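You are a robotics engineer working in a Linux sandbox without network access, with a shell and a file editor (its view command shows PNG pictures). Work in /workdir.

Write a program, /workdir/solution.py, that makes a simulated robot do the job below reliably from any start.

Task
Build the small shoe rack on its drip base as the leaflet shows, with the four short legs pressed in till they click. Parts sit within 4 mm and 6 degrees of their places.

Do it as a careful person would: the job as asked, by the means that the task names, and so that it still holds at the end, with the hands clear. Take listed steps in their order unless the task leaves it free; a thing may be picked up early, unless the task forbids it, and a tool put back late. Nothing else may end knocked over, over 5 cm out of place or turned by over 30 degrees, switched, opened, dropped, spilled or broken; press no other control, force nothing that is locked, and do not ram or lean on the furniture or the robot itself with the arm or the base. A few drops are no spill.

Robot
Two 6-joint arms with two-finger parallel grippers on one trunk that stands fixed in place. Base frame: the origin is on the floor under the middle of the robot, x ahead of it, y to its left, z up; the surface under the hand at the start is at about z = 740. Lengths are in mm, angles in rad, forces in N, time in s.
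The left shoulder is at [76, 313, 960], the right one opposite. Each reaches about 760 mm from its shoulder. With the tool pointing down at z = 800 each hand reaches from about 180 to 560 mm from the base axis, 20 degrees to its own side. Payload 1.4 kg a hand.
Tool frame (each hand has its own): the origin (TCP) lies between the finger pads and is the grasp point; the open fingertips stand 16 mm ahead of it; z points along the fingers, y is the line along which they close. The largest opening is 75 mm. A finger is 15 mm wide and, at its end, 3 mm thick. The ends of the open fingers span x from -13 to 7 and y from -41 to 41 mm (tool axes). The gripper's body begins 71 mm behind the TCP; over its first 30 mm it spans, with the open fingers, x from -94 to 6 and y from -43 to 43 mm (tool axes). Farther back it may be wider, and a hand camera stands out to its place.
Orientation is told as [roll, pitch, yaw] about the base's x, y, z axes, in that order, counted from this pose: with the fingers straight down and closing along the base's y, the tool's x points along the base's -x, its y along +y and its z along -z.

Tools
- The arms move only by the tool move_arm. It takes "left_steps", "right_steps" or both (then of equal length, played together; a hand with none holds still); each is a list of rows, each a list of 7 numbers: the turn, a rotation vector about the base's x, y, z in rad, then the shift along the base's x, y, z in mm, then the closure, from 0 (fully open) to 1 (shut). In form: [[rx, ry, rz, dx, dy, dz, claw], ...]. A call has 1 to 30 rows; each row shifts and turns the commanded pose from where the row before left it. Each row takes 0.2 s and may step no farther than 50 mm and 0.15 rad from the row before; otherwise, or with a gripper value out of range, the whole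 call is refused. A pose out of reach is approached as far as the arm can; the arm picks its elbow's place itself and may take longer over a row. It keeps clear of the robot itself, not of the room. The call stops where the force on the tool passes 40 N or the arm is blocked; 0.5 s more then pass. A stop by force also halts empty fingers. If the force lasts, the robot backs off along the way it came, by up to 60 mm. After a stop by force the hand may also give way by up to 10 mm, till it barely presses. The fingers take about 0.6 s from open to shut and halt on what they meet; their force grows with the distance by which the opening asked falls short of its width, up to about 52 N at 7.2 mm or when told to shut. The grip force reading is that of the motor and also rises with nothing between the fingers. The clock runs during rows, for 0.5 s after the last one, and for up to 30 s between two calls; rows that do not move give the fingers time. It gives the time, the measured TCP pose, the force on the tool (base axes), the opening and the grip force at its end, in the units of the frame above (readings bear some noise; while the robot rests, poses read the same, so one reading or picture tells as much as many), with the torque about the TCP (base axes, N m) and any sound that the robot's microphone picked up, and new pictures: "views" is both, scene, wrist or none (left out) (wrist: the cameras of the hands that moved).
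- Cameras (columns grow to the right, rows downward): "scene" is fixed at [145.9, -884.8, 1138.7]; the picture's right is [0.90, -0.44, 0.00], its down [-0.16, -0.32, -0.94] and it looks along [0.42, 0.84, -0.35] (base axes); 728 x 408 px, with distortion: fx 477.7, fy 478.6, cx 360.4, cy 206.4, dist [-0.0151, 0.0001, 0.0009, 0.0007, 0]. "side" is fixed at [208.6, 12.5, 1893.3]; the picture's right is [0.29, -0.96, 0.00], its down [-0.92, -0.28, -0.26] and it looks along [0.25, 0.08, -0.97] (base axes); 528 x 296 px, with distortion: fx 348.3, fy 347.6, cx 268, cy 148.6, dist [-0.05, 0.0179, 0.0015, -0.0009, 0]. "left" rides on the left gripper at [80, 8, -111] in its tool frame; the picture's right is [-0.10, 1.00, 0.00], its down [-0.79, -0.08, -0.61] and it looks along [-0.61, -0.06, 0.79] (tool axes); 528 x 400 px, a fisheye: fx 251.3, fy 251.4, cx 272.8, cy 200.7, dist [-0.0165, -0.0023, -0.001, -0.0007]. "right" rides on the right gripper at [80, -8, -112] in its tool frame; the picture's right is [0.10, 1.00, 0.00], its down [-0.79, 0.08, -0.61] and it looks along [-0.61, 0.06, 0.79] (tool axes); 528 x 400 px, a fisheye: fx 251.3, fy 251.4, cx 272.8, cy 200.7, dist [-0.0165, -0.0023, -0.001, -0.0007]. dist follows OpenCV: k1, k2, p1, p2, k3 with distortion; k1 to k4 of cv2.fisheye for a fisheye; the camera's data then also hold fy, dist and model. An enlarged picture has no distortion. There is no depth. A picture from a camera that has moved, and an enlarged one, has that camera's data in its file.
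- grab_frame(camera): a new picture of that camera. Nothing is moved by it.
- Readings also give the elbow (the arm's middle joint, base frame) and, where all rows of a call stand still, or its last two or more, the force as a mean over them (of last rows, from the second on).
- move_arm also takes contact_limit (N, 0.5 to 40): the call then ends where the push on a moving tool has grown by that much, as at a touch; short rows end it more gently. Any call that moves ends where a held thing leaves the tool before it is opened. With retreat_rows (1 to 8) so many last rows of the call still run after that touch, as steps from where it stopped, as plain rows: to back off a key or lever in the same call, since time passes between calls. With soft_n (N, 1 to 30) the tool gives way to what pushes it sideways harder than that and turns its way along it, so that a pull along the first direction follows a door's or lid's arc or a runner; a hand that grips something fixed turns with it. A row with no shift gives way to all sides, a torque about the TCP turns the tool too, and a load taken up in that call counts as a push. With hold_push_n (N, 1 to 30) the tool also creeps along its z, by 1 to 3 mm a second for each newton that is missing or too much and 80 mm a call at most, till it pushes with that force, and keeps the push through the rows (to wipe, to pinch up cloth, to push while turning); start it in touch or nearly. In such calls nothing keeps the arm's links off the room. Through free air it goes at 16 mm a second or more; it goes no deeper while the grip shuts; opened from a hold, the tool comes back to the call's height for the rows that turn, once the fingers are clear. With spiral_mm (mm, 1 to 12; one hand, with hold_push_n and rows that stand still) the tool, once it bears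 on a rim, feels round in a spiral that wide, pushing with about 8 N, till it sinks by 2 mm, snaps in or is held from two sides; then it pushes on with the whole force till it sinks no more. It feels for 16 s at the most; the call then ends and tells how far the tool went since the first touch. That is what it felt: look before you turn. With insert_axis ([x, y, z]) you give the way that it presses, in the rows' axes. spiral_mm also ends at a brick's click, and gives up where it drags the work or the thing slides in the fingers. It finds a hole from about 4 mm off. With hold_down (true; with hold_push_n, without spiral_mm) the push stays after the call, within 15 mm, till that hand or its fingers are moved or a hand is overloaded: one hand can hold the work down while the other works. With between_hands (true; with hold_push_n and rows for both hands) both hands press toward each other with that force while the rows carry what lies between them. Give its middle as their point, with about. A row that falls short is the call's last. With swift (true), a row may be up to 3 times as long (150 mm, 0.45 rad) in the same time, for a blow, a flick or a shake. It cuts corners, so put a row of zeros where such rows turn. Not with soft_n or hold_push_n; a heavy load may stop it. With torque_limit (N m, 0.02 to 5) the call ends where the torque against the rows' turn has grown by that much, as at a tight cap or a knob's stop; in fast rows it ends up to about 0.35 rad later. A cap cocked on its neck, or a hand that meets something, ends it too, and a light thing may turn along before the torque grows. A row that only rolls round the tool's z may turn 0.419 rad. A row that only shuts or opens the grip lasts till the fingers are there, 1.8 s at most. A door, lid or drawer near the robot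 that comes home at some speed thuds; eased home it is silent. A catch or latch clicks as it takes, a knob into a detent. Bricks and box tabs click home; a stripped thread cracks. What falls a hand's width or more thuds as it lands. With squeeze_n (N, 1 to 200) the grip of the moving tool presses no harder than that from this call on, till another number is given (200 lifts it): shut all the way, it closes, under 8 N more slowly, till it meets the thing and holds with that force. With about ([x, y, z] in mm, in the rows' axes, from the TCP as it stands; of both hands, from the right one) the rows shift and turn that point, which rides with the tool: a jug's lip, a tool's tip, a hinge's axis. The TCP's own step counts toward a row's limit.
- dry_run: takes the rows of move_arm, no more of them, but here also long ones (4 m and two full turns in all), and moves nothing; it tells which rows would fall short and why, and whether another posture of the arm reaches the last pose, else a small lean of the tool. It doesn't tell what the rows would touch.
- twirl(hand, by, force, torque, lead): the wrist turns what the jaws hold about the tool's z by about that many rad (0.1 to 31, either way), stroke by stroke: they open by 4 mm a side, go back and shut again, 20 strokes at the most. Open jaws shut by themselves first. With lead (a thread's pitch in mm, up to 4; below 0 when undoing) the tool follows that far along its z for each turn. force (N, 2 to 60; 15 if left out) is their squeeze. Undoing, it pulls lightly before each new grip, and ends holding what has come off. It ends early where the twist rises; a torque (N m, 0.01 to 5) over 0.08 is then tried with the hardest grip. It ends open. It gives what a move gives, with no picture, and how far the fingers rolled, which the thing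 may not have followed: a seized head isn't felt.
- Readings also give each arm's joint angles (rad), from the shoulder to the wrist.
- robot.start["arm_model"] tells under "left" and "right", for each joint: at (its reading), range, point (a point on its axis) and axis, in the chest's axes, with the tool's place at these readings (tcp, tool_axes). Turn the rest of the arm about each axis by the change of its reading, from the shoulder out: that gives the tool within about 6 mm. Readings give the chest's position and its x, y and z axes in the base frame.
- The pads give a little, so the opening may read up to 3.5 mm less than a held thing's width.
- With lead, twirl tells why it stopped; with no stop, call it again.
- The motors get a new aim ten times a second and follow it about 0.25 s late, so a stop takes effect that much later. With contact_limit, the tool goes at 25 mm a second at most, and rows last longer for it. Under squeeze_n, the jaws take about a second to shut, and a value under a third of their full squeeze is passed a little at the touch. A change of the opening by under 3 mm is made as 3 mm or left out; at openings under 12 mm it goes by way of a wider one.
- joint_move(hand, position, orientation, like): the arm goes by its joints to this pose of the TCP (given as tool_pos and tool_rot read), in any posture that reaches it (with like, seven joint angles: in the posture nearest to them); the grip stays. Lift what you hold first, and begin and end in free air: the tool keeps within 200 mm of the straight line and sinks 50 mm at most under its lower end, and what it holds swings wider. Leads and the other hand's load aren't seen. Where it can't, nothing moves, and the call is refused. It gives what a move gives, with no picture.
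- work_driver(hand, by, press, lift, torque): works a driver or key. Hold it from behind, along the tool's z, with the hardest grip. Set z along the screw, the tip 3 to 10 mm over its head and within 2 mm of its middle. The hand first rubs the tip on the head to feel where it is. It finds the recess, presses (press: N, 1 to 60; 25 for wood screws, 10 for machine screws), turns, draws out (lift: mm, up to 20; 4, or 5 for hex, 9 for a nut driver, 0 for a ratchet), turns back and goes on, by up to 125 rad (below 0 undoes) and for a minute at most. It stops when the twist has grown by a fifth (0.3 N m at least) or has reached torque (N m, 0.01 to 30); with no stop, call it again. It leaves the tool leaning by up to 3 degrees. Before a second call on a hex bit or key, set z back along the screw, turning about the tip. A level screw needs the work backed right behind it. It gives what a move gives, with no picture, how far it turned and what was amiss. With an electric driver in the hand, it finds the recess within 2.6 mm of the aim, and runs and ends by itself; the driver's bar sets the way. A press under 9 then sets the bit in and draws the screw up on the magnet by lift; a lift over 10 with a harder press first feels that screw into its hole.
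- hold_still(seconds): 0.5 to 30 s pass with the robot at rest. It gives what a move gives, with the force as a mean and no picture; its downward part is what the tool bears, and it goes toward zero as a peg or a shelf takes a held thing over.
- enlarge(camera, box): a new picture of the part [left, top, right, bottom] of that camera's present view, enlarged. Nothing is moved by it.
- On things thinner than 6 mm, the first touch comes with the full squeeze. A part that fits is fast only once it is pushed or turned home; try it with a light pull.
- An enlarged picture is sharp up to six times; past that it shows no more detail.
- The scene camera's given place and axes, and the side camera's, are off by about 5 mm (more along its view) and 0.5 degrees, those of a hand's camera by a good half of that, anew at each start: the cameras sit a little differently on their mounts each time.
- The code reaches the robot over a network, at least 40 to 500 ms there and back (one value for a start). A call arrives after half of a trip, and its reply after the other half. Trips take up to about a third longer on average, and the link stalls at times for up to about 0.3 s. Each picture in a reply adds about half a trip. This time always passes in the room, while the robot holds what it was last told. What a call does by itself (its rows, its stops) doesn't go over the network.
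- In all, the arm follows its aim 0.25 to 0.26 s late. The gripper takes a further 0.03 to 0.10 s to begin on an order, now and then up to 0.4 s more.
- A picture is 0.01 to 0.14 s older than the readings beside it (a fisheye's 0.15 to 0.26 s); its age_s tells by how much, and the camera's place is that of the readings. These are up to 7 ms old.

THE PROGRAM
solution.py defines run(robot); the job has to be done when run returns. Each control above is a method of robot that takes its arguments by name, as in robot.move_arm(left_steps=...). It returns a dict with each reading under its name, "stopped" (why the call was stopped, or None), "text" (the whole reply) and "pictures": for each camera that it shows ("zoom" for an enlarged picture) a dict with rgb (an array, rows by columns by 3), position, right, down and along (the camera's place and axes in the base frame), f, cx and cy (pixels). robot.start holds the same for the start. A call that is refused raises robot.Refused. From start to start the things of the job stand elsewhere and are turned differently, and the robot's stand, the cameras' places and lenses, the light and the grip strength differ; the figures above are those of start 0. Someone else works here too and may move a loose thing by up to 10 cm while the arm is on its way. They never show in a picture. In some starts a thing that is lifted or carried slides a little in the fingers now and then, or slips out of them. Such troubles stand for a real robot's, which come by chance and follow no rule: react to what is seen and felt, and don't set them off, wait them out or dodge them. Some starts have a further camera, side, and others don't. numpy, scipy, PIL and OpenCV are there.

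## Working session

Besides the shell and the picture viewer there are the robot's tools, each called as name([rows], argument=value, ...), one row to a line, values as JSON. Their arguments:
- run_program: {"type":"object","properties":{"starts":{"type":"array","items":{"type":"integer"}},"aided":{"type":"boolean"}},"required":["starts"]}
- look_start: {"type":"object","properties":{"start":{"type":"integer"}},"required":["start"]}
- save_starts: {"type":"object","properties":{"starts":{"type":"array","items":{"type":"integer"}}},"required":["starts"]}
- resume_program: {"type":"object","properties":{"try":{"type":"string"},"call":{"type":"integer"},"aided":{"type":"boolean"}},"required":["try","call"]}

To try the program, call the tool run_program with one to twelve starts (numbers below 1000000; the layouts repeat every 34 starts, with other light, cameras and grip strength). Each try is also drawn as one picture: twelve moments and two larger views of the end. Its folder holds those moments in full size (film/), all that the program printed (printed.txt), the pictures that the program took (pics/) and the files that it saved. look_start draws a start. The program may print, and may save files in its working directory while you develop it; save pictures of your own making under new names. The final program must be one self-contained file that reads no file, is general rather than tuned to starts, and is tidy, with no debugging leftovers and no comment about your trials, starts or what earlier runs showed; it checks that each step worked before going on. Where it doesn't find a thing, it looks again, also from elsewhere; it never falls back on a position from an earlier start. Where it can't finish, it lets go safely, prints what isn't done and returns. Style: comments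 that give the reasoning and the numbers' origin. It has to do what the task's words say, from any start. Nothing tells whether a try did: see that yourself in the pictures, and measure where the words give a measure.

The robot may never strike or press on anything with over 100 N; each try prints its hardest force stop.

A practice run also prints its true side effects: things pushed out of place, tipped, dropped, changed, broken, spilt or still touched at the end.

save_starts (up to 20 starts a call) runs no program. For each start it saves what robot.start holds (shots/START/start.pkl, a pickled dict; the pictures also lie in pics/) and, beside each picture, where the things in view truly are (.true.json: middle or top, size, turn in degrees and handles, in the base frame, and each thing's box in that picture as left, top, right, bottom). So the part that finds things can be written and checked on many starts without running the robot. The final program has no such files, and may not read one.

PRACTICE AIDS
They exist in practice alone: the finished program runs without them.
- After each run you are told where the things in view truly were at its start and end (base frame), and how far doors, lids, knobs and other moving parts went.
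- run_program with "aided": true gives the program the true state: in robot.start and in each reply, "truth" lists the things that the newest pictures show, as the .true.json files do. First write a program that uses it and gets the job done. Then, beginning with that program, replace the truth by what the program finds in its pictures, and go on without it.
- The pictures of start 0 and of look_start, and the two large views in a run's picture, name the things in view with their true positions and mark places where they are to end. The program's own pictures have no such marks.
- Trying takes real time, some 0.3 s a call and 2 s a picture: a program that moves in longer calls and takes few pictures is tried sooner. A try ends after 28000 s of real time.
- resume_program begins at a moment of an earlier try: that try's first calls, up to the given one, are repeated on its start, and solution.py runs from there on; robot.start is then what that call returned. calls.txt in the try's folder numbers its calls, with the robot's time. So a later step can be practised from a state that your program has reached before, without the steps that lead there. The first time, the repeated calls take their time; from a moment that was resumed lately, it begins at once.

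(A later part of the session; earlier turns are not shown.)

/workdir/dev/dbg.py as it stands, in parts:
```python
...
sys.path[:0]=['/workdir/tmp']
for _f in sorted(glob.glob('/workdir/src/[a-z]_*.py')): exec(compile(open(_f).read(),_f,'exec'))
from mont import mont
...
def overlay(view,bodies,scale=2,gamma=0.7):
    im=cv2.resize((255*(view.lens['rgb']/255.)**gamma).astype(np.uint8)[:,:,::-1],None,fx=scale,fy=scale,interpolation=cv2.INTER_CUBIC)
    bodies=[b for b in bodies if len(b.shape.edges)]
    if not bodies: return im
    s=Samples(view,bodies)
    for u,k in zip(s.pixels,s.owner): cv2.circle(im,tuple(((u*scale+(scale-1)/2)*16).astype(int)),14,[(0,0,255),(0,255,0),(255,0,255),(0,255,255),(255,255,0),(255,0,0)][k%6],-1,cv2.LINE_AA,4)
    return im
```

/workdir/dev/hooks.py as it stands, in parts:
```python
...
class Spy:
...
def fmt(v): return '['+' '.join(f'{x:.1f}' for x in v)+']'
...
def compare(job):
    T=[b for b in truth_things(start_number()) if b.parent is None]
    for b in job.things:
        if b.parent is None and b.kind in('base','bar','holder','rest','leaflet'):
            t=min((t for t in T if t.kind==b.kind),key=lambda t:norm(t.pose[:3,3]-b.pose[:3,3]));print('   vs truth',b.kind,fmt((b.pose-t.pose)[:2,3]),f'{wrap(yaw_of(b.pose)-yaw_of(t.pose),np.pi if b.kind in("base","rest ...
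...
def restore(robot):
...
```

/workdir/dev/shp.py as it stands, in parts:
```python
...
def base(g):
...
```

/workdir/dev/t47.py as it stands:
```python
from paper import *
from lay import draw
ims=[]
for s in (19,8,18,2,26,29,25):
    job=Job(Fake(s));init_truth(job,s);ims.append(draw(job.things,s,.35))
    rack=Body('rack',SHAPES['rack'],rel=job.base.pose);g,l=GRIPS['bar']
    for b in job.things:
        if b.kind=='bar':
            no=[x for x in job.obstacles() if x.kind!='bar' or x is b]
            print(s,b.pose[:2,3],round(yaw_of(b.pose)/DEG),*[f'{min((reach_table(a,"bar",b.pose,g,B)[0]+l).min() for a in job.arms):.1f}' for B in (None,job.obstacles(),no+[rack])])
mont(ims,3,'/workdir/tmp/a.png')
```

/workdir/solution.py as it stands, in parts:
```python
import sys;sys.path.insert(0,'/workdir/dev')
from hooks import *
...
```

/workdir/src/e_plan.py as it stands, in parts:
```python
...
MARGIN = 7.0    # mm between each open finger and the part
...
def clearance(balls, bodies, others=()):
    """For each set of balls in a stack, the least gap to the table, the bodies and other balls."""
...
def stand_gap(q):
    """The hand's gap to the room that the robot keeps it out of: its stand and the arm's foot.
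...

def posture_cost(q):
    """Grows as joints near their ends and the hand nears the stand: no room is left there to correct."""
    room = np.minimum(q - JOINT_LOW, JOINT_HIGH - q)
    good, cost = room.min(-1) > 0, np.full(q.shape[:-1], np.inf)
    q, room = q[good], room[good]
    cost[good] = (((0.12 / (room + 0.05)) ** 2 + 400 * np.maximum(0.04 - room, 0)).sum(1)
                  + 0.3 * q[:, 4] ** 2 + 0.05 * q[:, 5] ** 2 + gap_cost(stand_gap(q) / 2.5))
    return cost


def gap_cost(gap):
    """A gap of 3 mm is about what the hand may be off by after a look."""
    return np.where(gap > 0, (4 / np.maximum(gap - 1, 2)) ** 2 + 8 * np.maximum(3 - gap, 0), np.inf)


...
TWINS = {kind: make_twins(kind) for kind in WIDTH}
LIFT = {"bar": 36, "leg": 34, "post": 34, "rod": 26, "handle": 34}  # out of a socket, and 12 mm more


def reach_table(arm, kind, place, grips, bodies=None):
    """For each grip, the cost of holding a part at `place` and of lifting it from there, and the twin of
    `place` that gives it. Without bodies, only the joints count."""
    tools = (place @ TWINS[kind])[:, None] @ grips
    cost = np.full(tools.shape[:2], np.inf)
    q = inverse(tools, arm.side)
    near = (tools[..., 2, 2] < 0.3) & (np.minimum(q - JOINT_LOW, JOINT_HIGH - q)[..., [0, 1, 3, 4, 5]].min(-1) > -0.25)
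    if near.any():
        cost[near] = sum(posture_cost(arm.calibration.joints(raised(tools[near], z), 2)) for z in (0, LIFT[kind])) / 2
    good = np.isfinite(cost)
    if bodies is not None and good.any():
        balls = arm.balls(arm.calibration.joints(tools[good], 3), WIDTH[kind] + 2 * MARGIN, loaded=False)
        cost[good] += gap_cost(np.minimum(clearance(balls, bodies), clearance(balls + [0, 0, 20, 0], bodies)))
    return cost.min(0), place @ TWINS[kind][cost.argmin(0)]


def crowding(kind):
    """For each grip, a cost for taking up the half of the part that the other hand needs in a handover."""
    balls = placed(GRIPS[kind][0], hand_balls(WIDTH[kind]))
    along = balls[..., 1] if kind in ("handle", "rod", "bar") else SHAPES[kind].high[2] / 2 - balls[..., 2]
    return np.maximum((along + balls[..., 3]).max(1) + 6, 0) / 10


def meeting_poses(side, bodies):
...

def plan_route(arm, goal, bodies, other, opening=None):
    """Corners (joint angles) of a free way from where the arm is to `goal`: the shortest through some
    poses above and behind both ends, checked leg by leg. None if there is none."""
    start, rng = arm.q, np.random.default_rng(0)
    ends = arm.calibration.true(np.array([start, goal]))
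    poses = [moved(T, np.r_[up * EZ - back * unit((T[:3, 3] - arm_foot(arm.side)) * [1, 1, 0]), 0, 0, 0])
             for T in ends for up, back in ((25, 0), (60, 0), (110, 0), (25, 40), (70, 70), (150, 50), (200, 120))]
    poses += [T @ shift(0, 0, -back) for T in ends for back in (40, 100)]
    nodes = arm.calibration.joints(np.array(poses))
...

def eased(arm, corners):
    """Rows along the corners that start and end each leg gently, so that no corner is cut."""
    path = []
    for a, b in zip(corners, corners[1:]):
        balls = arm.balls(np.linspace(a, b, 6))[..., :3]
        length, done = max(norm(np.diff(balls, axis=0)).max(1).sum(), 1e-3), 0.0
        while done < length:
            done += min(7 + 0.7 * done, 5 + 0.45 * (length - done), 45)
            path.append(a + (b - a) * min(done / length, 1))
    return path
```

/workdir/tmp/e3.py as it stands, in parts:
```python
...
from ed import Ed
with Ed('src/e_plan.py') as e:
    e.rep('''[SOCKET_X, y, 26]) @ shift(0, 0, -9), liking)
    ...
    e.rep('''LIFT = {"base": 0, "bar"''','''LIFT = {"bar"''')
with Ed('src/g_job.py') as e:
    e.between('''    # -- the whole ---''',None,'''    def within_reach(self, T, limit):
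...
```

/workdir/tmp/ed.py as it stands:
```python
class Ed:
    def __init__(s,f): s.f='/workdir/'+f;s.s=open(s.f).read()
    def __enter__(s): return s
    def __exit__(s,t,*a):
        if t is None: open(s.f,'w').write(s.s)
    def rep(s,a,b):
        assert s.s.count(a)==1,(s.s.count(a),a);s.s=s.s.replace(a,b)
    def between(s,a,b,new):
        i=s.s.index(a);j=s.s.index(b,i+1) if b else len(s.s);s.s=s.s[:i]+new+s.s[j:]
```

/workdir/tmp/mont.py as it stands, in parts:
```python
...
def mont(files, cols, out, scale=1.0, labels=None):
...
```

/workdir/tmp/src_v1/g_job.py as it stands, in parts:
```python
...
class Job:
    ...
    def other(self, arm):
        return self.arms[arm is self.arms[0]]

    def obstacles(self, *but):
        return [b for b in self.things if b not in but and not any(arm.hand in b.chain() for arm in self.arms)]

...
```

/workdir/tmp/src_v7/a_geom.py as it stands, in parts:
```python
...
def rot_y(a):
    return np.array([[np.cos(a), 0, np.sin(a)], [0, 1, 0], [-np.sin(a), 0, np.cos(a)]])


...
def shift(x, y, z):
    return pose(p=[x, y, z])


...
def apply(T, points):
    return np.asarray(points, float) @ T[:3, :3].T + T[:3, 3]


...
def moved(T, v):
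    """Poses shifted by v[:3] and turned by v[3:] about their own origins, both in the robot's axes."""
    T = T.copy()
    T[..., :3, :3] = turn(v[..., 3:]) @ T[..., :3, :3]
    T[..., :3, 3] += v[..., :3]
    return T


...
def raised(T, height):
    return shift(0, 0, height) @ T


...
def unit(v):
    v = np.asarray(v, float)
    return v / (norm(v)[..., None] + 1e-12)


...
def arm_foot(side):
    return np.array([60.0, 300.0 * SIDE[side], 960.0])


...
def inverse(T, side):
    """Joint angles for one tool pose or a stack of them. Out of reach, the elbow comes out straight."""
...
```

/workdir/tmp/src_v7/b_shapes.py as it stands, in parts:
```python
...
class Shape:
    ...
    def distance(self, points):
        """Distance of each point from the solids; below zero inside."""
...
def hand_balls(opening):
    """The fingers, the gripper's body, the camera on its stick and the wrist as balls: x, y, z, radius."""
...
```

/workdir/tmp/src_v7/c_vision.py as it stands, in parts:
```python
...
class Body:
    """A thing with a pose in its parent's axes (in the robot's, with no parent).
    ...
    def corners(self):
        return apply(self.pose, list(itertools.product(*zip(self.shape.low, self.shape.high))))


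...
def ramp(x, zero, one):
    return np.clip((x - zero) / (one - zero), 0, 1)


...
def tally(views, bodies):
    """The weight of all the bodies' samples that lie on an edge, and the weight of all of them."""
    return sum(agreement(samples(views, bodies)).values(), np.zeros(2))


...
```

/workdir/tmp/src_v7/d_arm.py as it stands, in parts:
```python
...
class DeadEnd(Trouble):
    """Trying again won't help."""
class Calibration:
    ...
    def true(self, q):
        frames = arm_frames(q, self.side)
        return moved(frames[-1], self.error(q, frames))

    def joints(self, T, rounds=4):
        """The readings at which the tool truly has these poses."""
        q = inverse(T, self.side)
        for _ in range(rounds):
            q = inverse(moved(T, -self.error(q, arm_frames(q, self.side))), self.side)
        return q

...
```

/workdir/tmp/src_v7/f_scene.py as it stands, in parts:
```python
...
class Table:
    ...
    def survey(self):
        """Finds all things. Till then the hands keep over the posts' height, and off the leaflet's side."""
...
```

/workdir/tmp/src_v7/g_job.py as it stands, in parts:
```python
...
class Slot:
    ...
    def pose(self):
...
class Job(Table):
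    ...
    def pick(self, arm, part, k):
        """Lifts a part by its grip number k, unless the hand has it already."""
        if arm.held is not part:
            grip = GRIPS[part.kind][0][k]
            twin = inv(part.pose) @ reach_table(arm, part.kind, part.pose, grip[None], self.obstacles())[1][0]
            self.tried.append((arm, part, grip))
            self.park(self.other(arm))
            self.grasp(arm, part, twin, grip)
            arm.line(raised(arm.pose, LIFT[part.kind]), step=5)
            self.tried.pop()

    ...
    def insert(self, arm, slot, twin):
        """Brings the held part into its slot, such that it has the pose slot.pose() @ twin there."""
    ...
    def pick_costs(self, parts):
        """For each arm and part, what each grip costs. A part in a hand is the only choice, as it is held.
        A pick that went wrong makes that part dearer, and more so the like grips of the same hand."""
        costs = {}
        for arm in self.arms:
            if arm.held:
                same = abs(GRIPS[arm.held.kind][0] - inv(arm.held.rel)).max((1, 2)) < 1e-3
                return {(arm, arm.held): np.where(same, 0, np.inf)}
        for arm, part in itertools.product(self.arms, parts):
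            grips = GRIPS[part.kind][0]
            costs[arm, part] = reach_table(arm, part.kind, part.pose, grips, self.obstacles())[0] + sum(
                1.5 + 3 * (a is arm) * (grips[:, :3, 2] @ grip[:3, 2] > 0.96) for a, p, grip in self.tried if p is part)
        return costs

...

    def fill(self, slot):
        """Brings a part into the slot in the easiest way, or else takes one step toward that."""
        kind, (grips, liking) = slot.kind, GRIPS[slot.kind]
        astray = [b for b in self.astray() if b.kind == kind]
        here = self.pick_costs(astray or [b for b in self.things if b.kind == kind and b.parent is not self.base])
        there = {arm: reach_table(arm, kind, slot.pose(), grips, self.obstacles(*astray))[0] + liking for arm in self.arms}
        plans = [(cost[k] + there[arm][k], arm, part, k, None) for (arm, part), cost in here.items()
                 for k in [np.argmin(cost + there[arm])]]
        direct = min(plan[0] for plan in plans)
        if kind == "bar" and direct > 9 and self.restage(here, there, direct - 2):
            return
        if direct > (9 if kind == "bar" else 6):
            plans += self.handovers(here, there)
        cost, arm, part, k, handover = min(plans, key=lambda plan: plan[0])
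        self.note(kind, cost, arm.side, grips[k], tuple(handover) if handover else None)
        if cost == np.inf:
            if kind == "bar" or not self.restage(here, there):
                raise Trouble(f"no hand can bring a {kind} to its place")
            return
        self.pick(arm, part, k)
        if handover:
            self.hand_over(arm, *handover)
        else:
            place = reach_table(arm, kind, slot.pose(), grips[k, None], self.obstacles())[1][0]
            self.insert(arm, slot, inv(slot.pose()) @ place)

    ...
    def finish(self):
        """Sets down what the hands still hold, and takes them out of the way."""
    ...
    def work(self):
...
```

View /workdir/tmp/a.png

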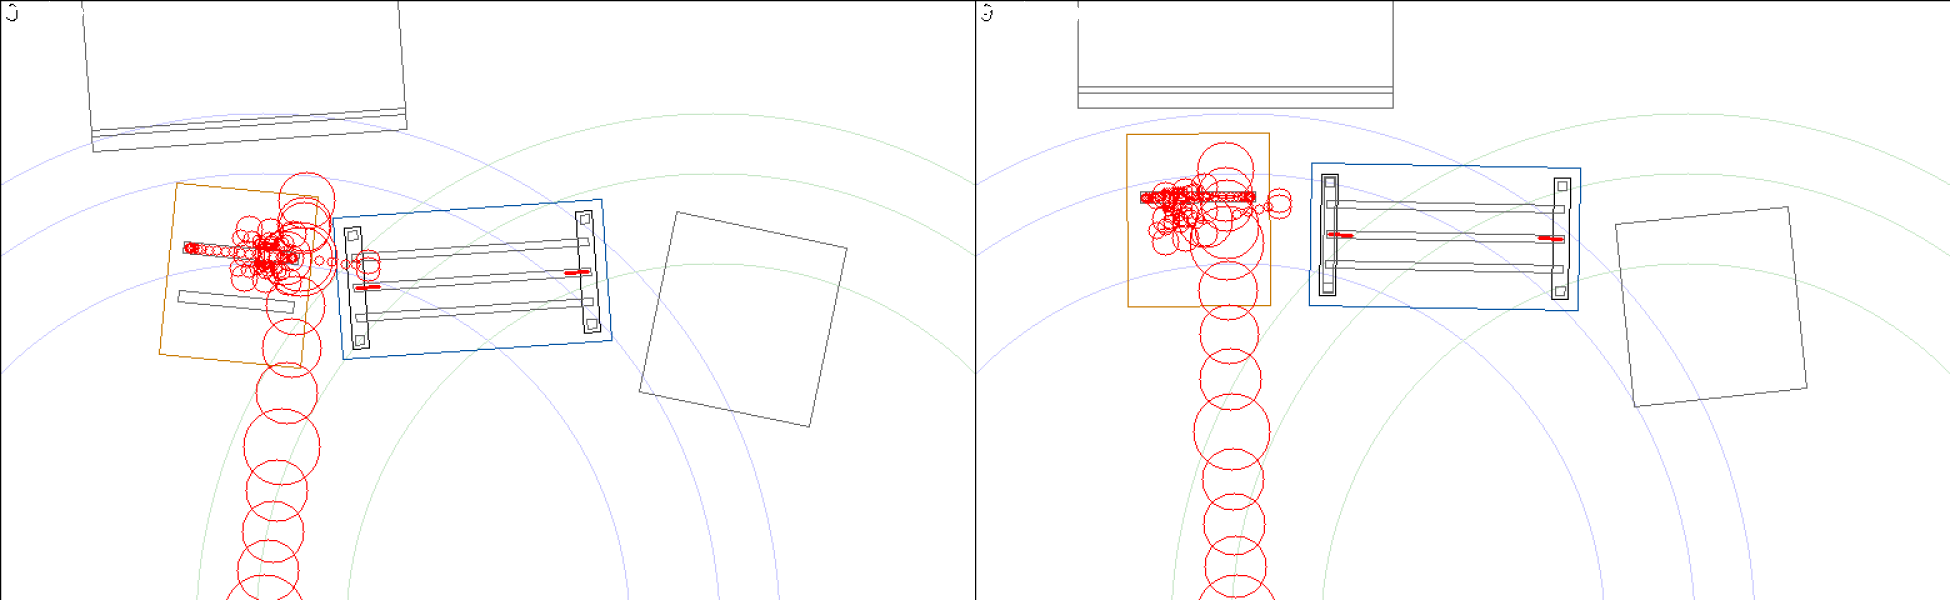

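```bash
cd /workdir && export OMP_NUM_THREADS=1 OPENBLAS_NUM_THREADS=1 && python3 - <<'E'
import sys;sys.path.insert(0,'/workdir/tmp')
from ed import Ed
with Ed('src/e_plan.py') as e:
    e.between("LIFT = {", "def crowding", '''LIFT = {"bar": 36, "leg": 34, "post": 34, "rod": 26, "handle": 34}  # out of a socket, and 12 mm more
# A loose bar rolls to face the pads as they shut, so the hand may take it leaning across it: degrees, cost.
ROLLS = {0: 0.0, -10: 1.5, 10: 1.5, -18: 3.0, 18: 3.0}


def reach_table(arm, kind, place, grips, bodies=None, loose=False):
    """For each grip, the cost of holding a part at `place` and of lifting it from there, and the twin of
    `place` that gives it. Without bodies, only the joints count."""
    twins, extra = TWINS[kind], 0
    if loose and kind == "bar":
        twins = np.array([shift(0, 0, 23) @ pose(rot_y(a * DEG)) @ shift(0, 0, -23) for a in ROLLS])
        extra = np.c_[list(ROLLS.values())]
    tools = (place @ twins)[:, None] @ grips
    cost = np.full(tools.shape[:2], np.inf)
    q = inverse(tools, arm.side)
    near = (tools[..., 2, 2] < 0.3) & (joint_room(q)[..., [0, 1, 3, 4, 5]].min(-1) > -0.25)
    if near.any():
        cost[near] = sum(posture_cost(arm.calibration.joints(raised(tools[near], z), 2)) for z in (0, LIFT[kind])) / 2
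    good = np.isfinite(cost)
    if bodies is not None and good.any():
        balls = arm.balls(arm.calibration.joints(tools[good], 3), WIDTH[kind] + 2 * MARGIN, loaded=False)
        cost[good] += gap_cost(np.min([clearance(balls + [0, 0, z, 0], bodies) for z in (0, 18, LIFT[kind])], 0))
    return (cost + extra).min(0), place @ twins[(cost + extra).argmin(0)]


''')
    e.rep('''def posture_cost(q):
    """Grows as joints near their ends and the hand nears the stand: no room is left there to correct."""
    room = np.minimum(q - JOINT_LOW, JOINT_HIGH - q)
''','''def joint_room(q):
    return np.minimum(q - JOINT_LOW, JOINT_HIGH - q)


def posture_cost(q):
    """Grows as joints near their ends and the hand nears the stand: no room is left there to correct."""
    room = joint_room(q)
''')
    e.between("def plan_route", "def eased", '''def waypoints(arm, ends, count):
    """Joint angles through which a way between two ends may lead: poses above and behind them, and `count`
    random ones, each between the ends and around them."""
    rng, tools = np.random.default_rng(0), arm.calibration.true(ends)
    poses = [moved(T, np.r_[up * EZ - back * unit((T[:3, 3] - arm_foot(arm.side)) * [1, 1, 0]), 0, 0, 0])
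             for T in tools for up, back in ((25, 0), (60, 0), (110, 0), (25, 40), (70, 70), (150, 50), (200, 120))]
    poses += [T @ shift(0, 0, -back) for T in tools for back in (40, 100)]
    steps = rng.normal([-20, 0, 50, 0, 0, 0], [60, 60, 50, 0.2, 0.2, 0.2], (count, 6)) * rng.uniform(0.2, 2, (count, 1))
    around = arm.calibration.joints(np.r_[poses, moved(tools[np.arange(count) % 2], steps)])
    between = ends[0] + rng.random((count, 1)) * (ends[1] - ends[0])
    between += rng.normal([0, -0.3, -0.1, 0, 0, 0], [0.2, 0.25, 0.3, 0.4, 0.2, 0.3], (count, 6))
    return np.clip(np.r_[around, between], JOINT_LOW + 0.03, JOINT_HIGH - 0.03)


def plan_route(arm, goal, bodies, other, opening=None):
    """Corners (joint angles) of a free way from where the arm is to `goal`: the shortest through some
    waypoints, checked leg by leg, and as far from all things as can be. None if there is none."""
    ends, fixed = np.array([arm.q, goal]), other.balls(other.q[None])[0]
    levers = np.array([500, 500, 400, 250, 200, 130])  # mm that the hand moves for one rad of each joint

    def gaps(q):
        balls = arm.balls(q, opening)
        load = balls[:, len(hand_balls(0)):-LINKS]  # the robot's body doesn't reach past x = 150
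        return np.minimum(np.minimum(clearance(balls, bodies, fixed), stand_gap(q) - 6),
                          (load[..., 0] - load[..., 3]).min(1, initial=np.inf) - 150)

    def free(q, wanted):
        """Near the ends, the gap has only to grow from what it is there."""
        return gaps(q) >= np.minimum((tight + wanted / 130 * cdist(q * levers, ends * levers)).min(1), wanted)

    tight = gaps(ends) - 1.5
    for wanted, count in ((20, 30), (11, 60), (4, 120)):
        nodes = waypoints(arm, ends, count)
        nodes = np.r_[ends, nodes[free(nodes, wanted)]]
        lengths, checked = cdist(nodes * levers, nodes * levers), set()
        costs = 40 + lengths
        for _ in range(5 * count):
            before = dijkstra(costs, indices=0, return_predecessors=True)[1]
            if before[1] < 0:
                break
            route = [1]
            while route[0]:
                route.insert(0, before[route[0]])
            for a, b in zip(route, route[1:]):
                if (a, b) not in checked:
                    if not free(np.linspace(nodes[a], nodes[b], 4 + int(lengths[a, b] / 14)), wanted).all():
                        costs[a] *= 1.03  # the other legs from there are likely blocked as well
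                        costs[a, b] = costs[b, a] = 0
                        break
                    checked.add((a, b))
            else:
                return nodes[route]
    return None


''')
with Ed('src/g_job.py') as e:
    e.rep("twin = inv(part.pose) @ reach_table(arm, part.kind, part.pose, grip[None], self.obstacles())[1][0]",
          "twin = inv(part.pose) @ reach_table(arm, part.kind, part.pose, grip[None], self.obstacles(), True)[1][0]")
    e.rep("costs[arm, part] = reach_table(arm, part.kind, part.pose, grips, self.obstacles())[0] + sum(",
          "costs[arm, part] = reach_table(arm, part.kind, part.pose, grips, self.obstacles(), True)[0] + sum(")
E
sed -i 's/reach_table(a,"bar",b.pose,g,B)/reach_table(a,"bar",b.pose,g,B,True)/' dev/t47.py
(python3 dev/paper.py 0 9 19 31 33) & (python3 dev/t47.py); wait
```

```text
19 [215. 113.] -2 3.7 10.5 10.5
19 [ 251. -177.] 177 0.3 0.9 0.9
19 [274.  94.] -170 0.2 0.8 1.3
19 [298. -87.] -2 0.1 0.8 0.8
8 [278. 167.] 159 0.1 0.8 0.8
8 [225. -42.] 178 2.2 3.9 3.9
8 [459. 250.] -91 0.0 0.7 3.1
8 [289. -25.] -4 0.1 0.8 3.4
18 [219. 142.] -13 2.5 3.9 3.9
18 [240. -65.] -174 0.7 1.4 1.4
18 [310. 168.] -165 0.2 0.8 1.5
18 [311. -87.] 12 0.1 0.7 0.8
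2 [222.  32.] -7 2.3 3.9 3.9
2 [ 239. -324.] 174 0.8 1.4 1.4
2 [295. -13.] 170 0.1 0.8 1.0
2 [ 314. -227.] -8 0.2 0.8 2.1
26 [344. 161.] -4 0.1 0.7 0.7
26 [316. -38.] -16 0.1 0.7 0.7
26 [398. 155.] 180 0.2 0.8 7.2
26 [400. -51.] 2 0.1 0.8 7.3
29 [248. 242.] 6 0.3 1.0 1.0
29 [238. -99.] 176 0.8 1.4 1.4
29 [305. 108.] -177 0.1 0.8 7.3
29 [ 296. -100.] 10 0.1 0.7 3.1
25 [226. 160.] -6 2.2 3.7 3.8
25 [ 231. -130.] 176 1.9 3.0 3.0
25 [291. 111.] 173 0.1 0.7 1.3
25 [ 292. -156.] 10 0.1 0.7 2.0
0 lL1 lL1 lL1 lL1 bR1 bL1 rR1 rR1 rR1 pL1 pL1 pL1 pL1 bR2 bL1 rR1 rR2 rR2 hL*7 hR1 hL1 ok 19s sim 818 calls 302
9 lL1 lL*6 lR1 lL1 lL1 bL1 bR1 rR1 rR1 rR1 pL1 pL2 pL1 pL1 rR*1 bL1 rL*2 bR1 rR1 rR2 rR2 hL2 hL*14 hR2 ok 20s sim 933 calls 344
19 lR1 lL1 lL1 lL1 bR1 bL1 rR1 rR1 rR1 pL1 pL1 pL1 pL1 rL*2 bR1 rL*11 bR2 rR1 rR2 rR2 hR3 hL1 ok 19s sim 877 calls 325
31 rR*1 rL*1 dR*1 lR2 lL*6 lR1 lL1 lL1 rL*2 bR1 bR1 rR1 rR1 rR1 pL2 pL2 pL1 pL1 rL*2 bR1 bR1 rR1 rR2 rR2 hL*7 hR1 hL5 ok 32s sim 987 calls 376
33 lL1 lL1 lL1 lL1 bR1 bL1 rR1 rR1 rR1 pL1 pL1 pL1 pL1 rL*2 bR1 rR*2 bL1 rR1 rR2 rR2 hL3 hL1 ok 19s sim 868 calls 318
```

```bash
cd /workdir && export OMP_NUM_THREADS=1 OPENBLAS_NUM_THREADS=1 && python3 - <<'E'
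import sys;sys.path.insert(0,'/workdir/tmp')
from ed import Ed
with Ed('src/g_job.py') as e:
    e.rep('''    def fill(self, slot):
''','''    def near_bars_first(self, here):
        """Makes bars dearer that will still be easy to get at when the rack stands."""
        bodies = [b for b in self.obstacles() if b.kind != "bar"] + [Body("", SHAPES["rack"], self.base)]
        later = {bar: min(reach_table(arm, "bar", bar.pose, GRIPS["bar"][0], bodies, True)[0].min() for arm in self.arms)
                 for bar in {part for _, part in here}}
        return {(arm, bar): cost + min(max(later.values()), 4) - min(later[bar], 4) for (arm, bar), cost in here.items()}

    def fill(self, slot):
''')
    e.rep('''        there = {arm: reach_table(arm, kind, slot.pose(), grips, self.obstacles(*astray))''','''        if not here:
            raise DeadEnd(f"no {kind} is left")
        if slot in self.steps[1]:
            here = self.near_bars_first(here)
        there = {arm: reach_table(arm, kind, slot.pose(), grips, self.obstacles(*astray))''')
E
cat >> dev/hooks.py <<'E'
def _nh(self,part,maps,views,agreed,lead):
    (h,t)=tally(views,[part]);print(f"   hunt {part.kind} at {fmt(part.pose[:3,3])} z{fmt(part.pose[:3,2])} y{fmt(part.pose[:3,1])} hit {h:.0f}/{t:.0f} agreed {agreed} lead {lead:.0f} cpu {time.process_time():.0f}",flush=True)
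    os.makedirs('hunt',exist_ok=True);n=len(glob.glob('hunt/*.jpg'))
    ims=[overlay(v,[part],1.3) for v in views[-2:]]+[cv2.resize(cv2.cvtColor(((maps[-1][1]+1)*127).astype(np.uint8),cv2.COLOR_GRAY2BGR),None,fx=2.6,fy=2.6)]
    mont(ims,3,f'hunt/{n:02d}.jpg')
Table.note_hunt=_nh
Job.note_inspect=lambda self,found:print('INSPECT',*[f"{b.kind[0]}{h/max(t,1e-6):.2f}/{t:.0f}" for b,(h,t) in found.items()],flush=True)
E
cat > dev/stub_job.py <<'E'
import sys;sys.path.insert(0,'/workdir/dev')
from hooks import *
def run(robot):
    job=None
    try:
        job=restore(robot)
        if job is None:
            job=Job(Spy(robot));job.survey();compare(job)
        exec(open('/workdir/dev/inject.py').read(),globals(),dict(job=job))
        job.work();msg='DONE'
    except Exception as e: traceback.print_exc(file=sys.stdout);msg=repr(e)
    try: job.finish()
    except Exception as e: traceback.print_exc(file=sys.stdout);msg+=' FINISH '+repr(e)
    print(' '*2600+msg)
E
echo "" > dev/inject.py; cp dev/stub_job.py solution.py
cat > dev/build.py <<'E'
"""Concatenates src/ into one file, without the development notes."""
import glob,re,sys,ast
s=''.join(open(f).read() for f in sorted(glob.glob('/workdir/src/[a-z]_*.py')))
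s=re.sub(r'\n    def note\w*\(self, \*a\):\n        pass\n','',s)
s=re.sub(r'(?m)^ *self\.note\w*\(.*\)\n','',s)
s=re.sub(r'\n+(# -{20,}\n# )',r'\n\n\n\1',s)
assert 'note' not in re.sub(r'#.*','',s),[l for l in s.split('\n') if 'note' in l]
ast.parse(s);open(sys.argv[1] if len(sys.argv)>1 else '/workdir/solution.py','w').write(s);print(len(s.split('\n')),'lines')
E
python3 dev/build.py tmp/built.py; (python3 dev/paper.py $(seq 0 2 33) > tmp/p0.txt) & (python3 dev/paper.py $(seq 1 2 33) > tmp/p1.txt); wait; cat tmp/p0.txt tmp/p1.txt | sort -n
```

```text
2591 lines
0 lL1 lL1 lL1 lL1 bR1 bL1 rR1 rR1 rR1 pL1 pL1 pL1 pL1 bR2 bL1 rR1 rR2 rR2 hL*7 hR1 hL1 ok 21s sim 818 calls 302
1 lL1 lL1 lL1 lL1 bL1 bL1 rR1 rR1 rR1 pL1 pL1 pL1 pL1 bL1 bR1 rR1 rR2 rR2 hL1 hL3 ok 20s sim 771 calls 284
2 lR1 lR1 lR1 lL1 bR3 bR3 rR1 rR1 rR1 pR1 pL1 pL1 pL1 bR2 bR9 rR1 rR2 rR2 hR1 hL1 ok 17s sim 805 calls 288
3 dL*1 lL2 lR3 lL1 lL*6 lR1 bL1 bR1 rR1 rR1 rR1 pL1 pL*5 pR1 pL1 pL2 bL2 rL*2 bR1 rR1 rR3 rR2 hL2 hL*8 hR1 ok 24s sim 961 calls 357
4 lR1 lL1 lR1 lL1 bR1 bL1 rR1 rR1 rR1 pL1 pL1 pL1 pL1 bR1 rR*2 bL1 rR1 rR2 rR2 hL*6 hR1 hL1 ok 20s sim 864 calls 319
5 lR1 lR1 lR1 lL1 bR1 bR1 rR1 rR1 rR1 pR1 pL1 pL1 pL1 bR1 bR2 rR1 rR2 rR2 hR1 hL1 ok 17s sim 809 calls 291
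6 lR1 lL1 lL1 lL1 bR1 bR1 rR1 rR1 rR1 pR1 pL1 pL2 pL1 rL*2 bR1 bR2 rR1 rR2 rR2 hR3 hL1 ok 18s sim 835 calls 305
7 lL1 lL*6 lR1 lL1 lL1 bL3 bR3 rR1 rR1 rR1 pL1 pL*5 pR0 pL1 pL1 rR*2 bL1 rL*2 bR1 rR1 rR2 rR2 hL2 hL*7 hR1 ok 22s sim 953 calls 351
8 lL1 lL1 lL1 lL1 bL2 bL1 rR1 rR1 rR1 pL1 pL1 pL1 pL1 bR1 bL4 rR1 rR2 rR2 hL2 hL1 ok 18s sim 762 calls 283
9 lL1 lL*6 lR1 lL1 lL1 bL2 bR3 rR1 rR1 rR1 pL1 pL2 pL1 pL1 rR*1 bL1 rL*2 bR1 rR1 rR2 rR2 hL2 hL*14 hR2 ok 23s sim 933 calls 344
10 lL1 lR1 lL1 lL1 bL1 bR1 rR1 rR1 rR1 pL1 pL2 pL1 pL1 rR*2 bL1 rL*1 bR1 rR1 rR2 rR2 hL1 hL*7 hR1 ok 19s sim 885 calls 327
11 lR1 lL1 lL1 lL1 bR1 bR1 rR1 rR1 rR1 pL2 pL1 pL1 pL1 bR1 bL1 rR1 rR2 rR2 hL*7 hR1 hL1 ok 16s sim 806 calls 298
12 lL2 lL1 lL1 lL1 bR1 bL1 rR1 rR1 rR1 pL1 pL1 pL1 pL1 rL*2 bR1 bL1 rR1 rR2 rR2 hL4 hL1 ok 18s sim 825 calls 302
13 lL1 lR1 lL1 lR1 bL1 bR1 rR1 rR1 rR1 pL1 pR2 pL1 pL1 rR*2 bL1 rL*1 bR1 rR1 rR2 rR2 hL1 hR3 ok 18s sim 901 calls 330
14 lR1 lL1 lR1 lL1 bR1 bL1 rR1 rR1 rR1 pR2 pL1 pL2 pL1 rL*2 bR1 rR*2 bL1 rR1 rR2 rR3 hR3 hL2 ok 18s sim 902 calls 331
15 lR1 lL1 lL1 lL1 bR1 bL1 rR1 rR1 rR1 pR2 pL1 pL1 pL1 bR2 bR1 rR1 rR2 rR2 hR3 hL1 ok 16s sim 781 calls 285
16 lL1 lR2 lL1 lL5 bL4 bR4 rR1 rR1 rR1 pL1 pL*5 pR0 pL1 pL1 bL1 rL*2 bR1 rR1 rR2 rR2 hL2 hL*7 hR1 ok 20s sim 910 calls 329
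17 lL1 lL2 lL1 lL1 bL1 bR1 rR1 rR1 rR1 pL1 pL2 pL1 pL1 bL1 rL*2 bR1 rR1 rR2 rR2 hL1 hL*7 hR1 ok 17s sim 812 calls 301
18 lL1 lL1 lL1 lL1 bR3 bL3 rR1 rR1 rR1 pL1 pL1 pL1 pL1 bL2 bL6 rR1 rR2 rR2 hL2 hL1 ok 17s sim 788 calls 285
19 lR1 lL1 lL1 lL1 bR5 bL5 rR1 rR1 rR1 pL1 pL1 pL1 pL1 rL*2 bR1 rL*11 bR2 rR1 rR2 rR2 hR3 hL1 ok 20s sim 877 calls 325
20 lR1 lL1 lR2 lL1 bR1 bL1 rR1 rR1 rR1 pL*5 pR0 pL1 pL2 pL1 bR1 bR2 rR1 rR2 rR2 hL*7 hR1 hL2 ok 19s sim 873 calls 317
21 lL1 lR1 lL1 lL1 bL1 bR1 rR1 rR1 rR1 pL1 pR3 pL1 pL1 rR*2 bL1 rL*2 bR1 rR1 rR2 rR2 hL1 hL*6 hR1 ok 19s sim 910 calls 335
22 lL1 lR1 lL1 lL1 bL1 bR1 rR1 rR1 rR1 pL1 pL*5 pR0 pL1 pL1 rR*2 bL1 rL*2 bR1 rR1 rR2 rR2 hL2 hL*8 hR1 ok 20s sim 918 calls 338
23 lL1 lL*6 lR1 lL1 lL*6 lR1 bL4 bR4 rR1 rR1 rR1 pL1 pL*5 pR1 pL1 pL2 bL1 rL*2 bR1 rR1 rR2 rR2 hL2 hL*8 hR1 ok 24s sim 957 calls 349
24 lR1 lL1 lR1 lL1 bR1 bR1 rR1 rR1 rR1 pL2 pL1 pL1 pL1 rL*2 bR1 bL1 rR1 rR2 rR2 hL*7 hR1 hL1 ok 18s sim 853 calls 315
25 lL1 lL1 lL1 lL1 bL3 bL3 rR1 rR1 rR1 pL1 pL1 pL1 pL1 bL3 bL5 rR1 rR2 rR2 hL1 hL3 ok 17s sim 749 calls 278
26 lL1 lL1 lL1 lL1 bL1 bL1 rR1 rR1 rR1 pL1 pL1 pL1 pL1 bL4 bL1 rR1 rR2 rR2 hL1 hL3 ok 19s sim 772 calls 279
27 lR1 lL1 lR1 lL1 bR1 bR2 rR1 rR1 rR1 pR1 pL1 pL1 pL1 bR1 rR*2 bL1 rR1 rR2 rR2 hR2 hL1 ok 17s sim 826 calls 306
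28 lL1 lL1 lL1 lL1 bL1 bR1 rR1 rR1 rR1 pL1 pL1 pL1 pL1 bL1 bR1 rR1 rR2 rR2 hL1 hL4 ok 16s sim 755 calls 279
29 lL1 lL1 lL1 lL1 bL1 bL1 rR1 rR1 rR1 pL1 pL1 pL1 pL1 bL2 bL6 rR1 rR2 rR2 hL1 hL5 ok 17s sim 770 calls 280
30 lL2 lL1 lL1 lL1 bR1 bL1 rR2 rR1 rR1 pL1 pL1 pL1 pL1 bR1 rR*1 bL1 rR2 rR3 rR3 hL2 hL1 ok 16s sim 830 calls 303
31 rR*1 rL*1 dR*1 lR2 lL*6 lR1 lL1 lL1 rL*2 bR1 bR1 rR1 rR1 rR1 pL2 pL2 pL1 pL1 rL*2 bR1 rL*2 bR1 rR1 rR2 rR2 hL*7 hR1 hL5 ok 35s sim 1028 calls 391
32 rL*1 dR*1 lR1 lR1 lL1 lL1 bR2 bR1 rR1 rR1 rR1 pR2 pL*5 pR0 pL1 pL1 rL*2 bR2 rL*2 bR1 rR1 rR2 rR2 hR3 hL5 ok 26s sim 957 calls 359
33 lL1 lL1 lL1 lL1 bR1 bL1 rR1 rR1 rR1 pL1 pL1 pL1 pL1 rL*2 bR1 rR*2 bL1 rR1 rR2 rR2 hL3 hL1 ok 19s sim 868 calls 318
```

```bash
cd /workdir && python3 - <<'E'
import sys;sys.path.insert(0,'/workdir/tmp')
from ed import Ed
with Ed('src/g_job.py') as e:
    e.between("    def near_bars_first", "    def fill(self", "")
    e.rep('''        if slot in self.steps[1]:
            here = self.near_bars_first(here)
''','''        if slot in self.steps[1]:  # bars near the base go first: they are hard to get at once the rack is tall
            gap = {bar: self.base.shape.distance(apply(inv(self.base.pose), bar.corners())).min() for _, bar in here}
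            here = {(arm, bar): cost + 2.5 * ramp(gap[bar], 20, 70) for (arm, bar), cost in here.items()}
''')
E
export OMP_NUM_THREADS=1 OPENBLAS_NUM_THREADS=1; (python3 dev/paper.py 26 29 19) & (python3 dev/paper.py 8 2 25); wait
```

```text
8 lL1 lL1 lL1 lL1 bR2 bL1 rR1 rR1 rR1 pL1 pL1 pL1 pL1 bL2 bL4 rR1 rR2 rR2 hL2 hL1 ok 18s sim 764 calls 284
26 lL1 lL1 lL1 lL1 bL1 bL1 rR1 rR1 rR1 pL1 pL1 pL1 pL1 bL4 bL1 rR1 rR2 rR2 hL1 hL3 ok 18s sim 772 calls 279
2 lR1 lR1 lR1 lL1 bR2 bR2 rR1 rR1 rR1 pR1 pL1 pL1 pL1 bR2 bR9 rR1 rR2 rR2 hR1 hL1 ok 16s sim 805 calls 288
29 lL1 lL1 lL1 lL1 bL1 bL1 rR1 rR1 rR1 pL1 pL1 pL1 pL1 bL2 bL6 rR1 rR2 rR2 hL1 hL5 ok 16s sim 770 calls 280
25 lL1 lL1 lL1 lL1 bL2 bL3 rR1 rR1 rR1 pL1 pL1 pL1 pL1 bL3 bL5 rR1 rR2 rR2 hL1 hL3 ok 16s sim 749 calls 278
19 lR1 lL1 lL1 lL1 bR3 bL4 rR1 rR1 rR1 pL1 pL1 pL1 pL1 rL*2 bR1 rL*11 bR2 rR1 rR2 rR2 hR3 hL1 ok 19s sim 877 calls 325
```

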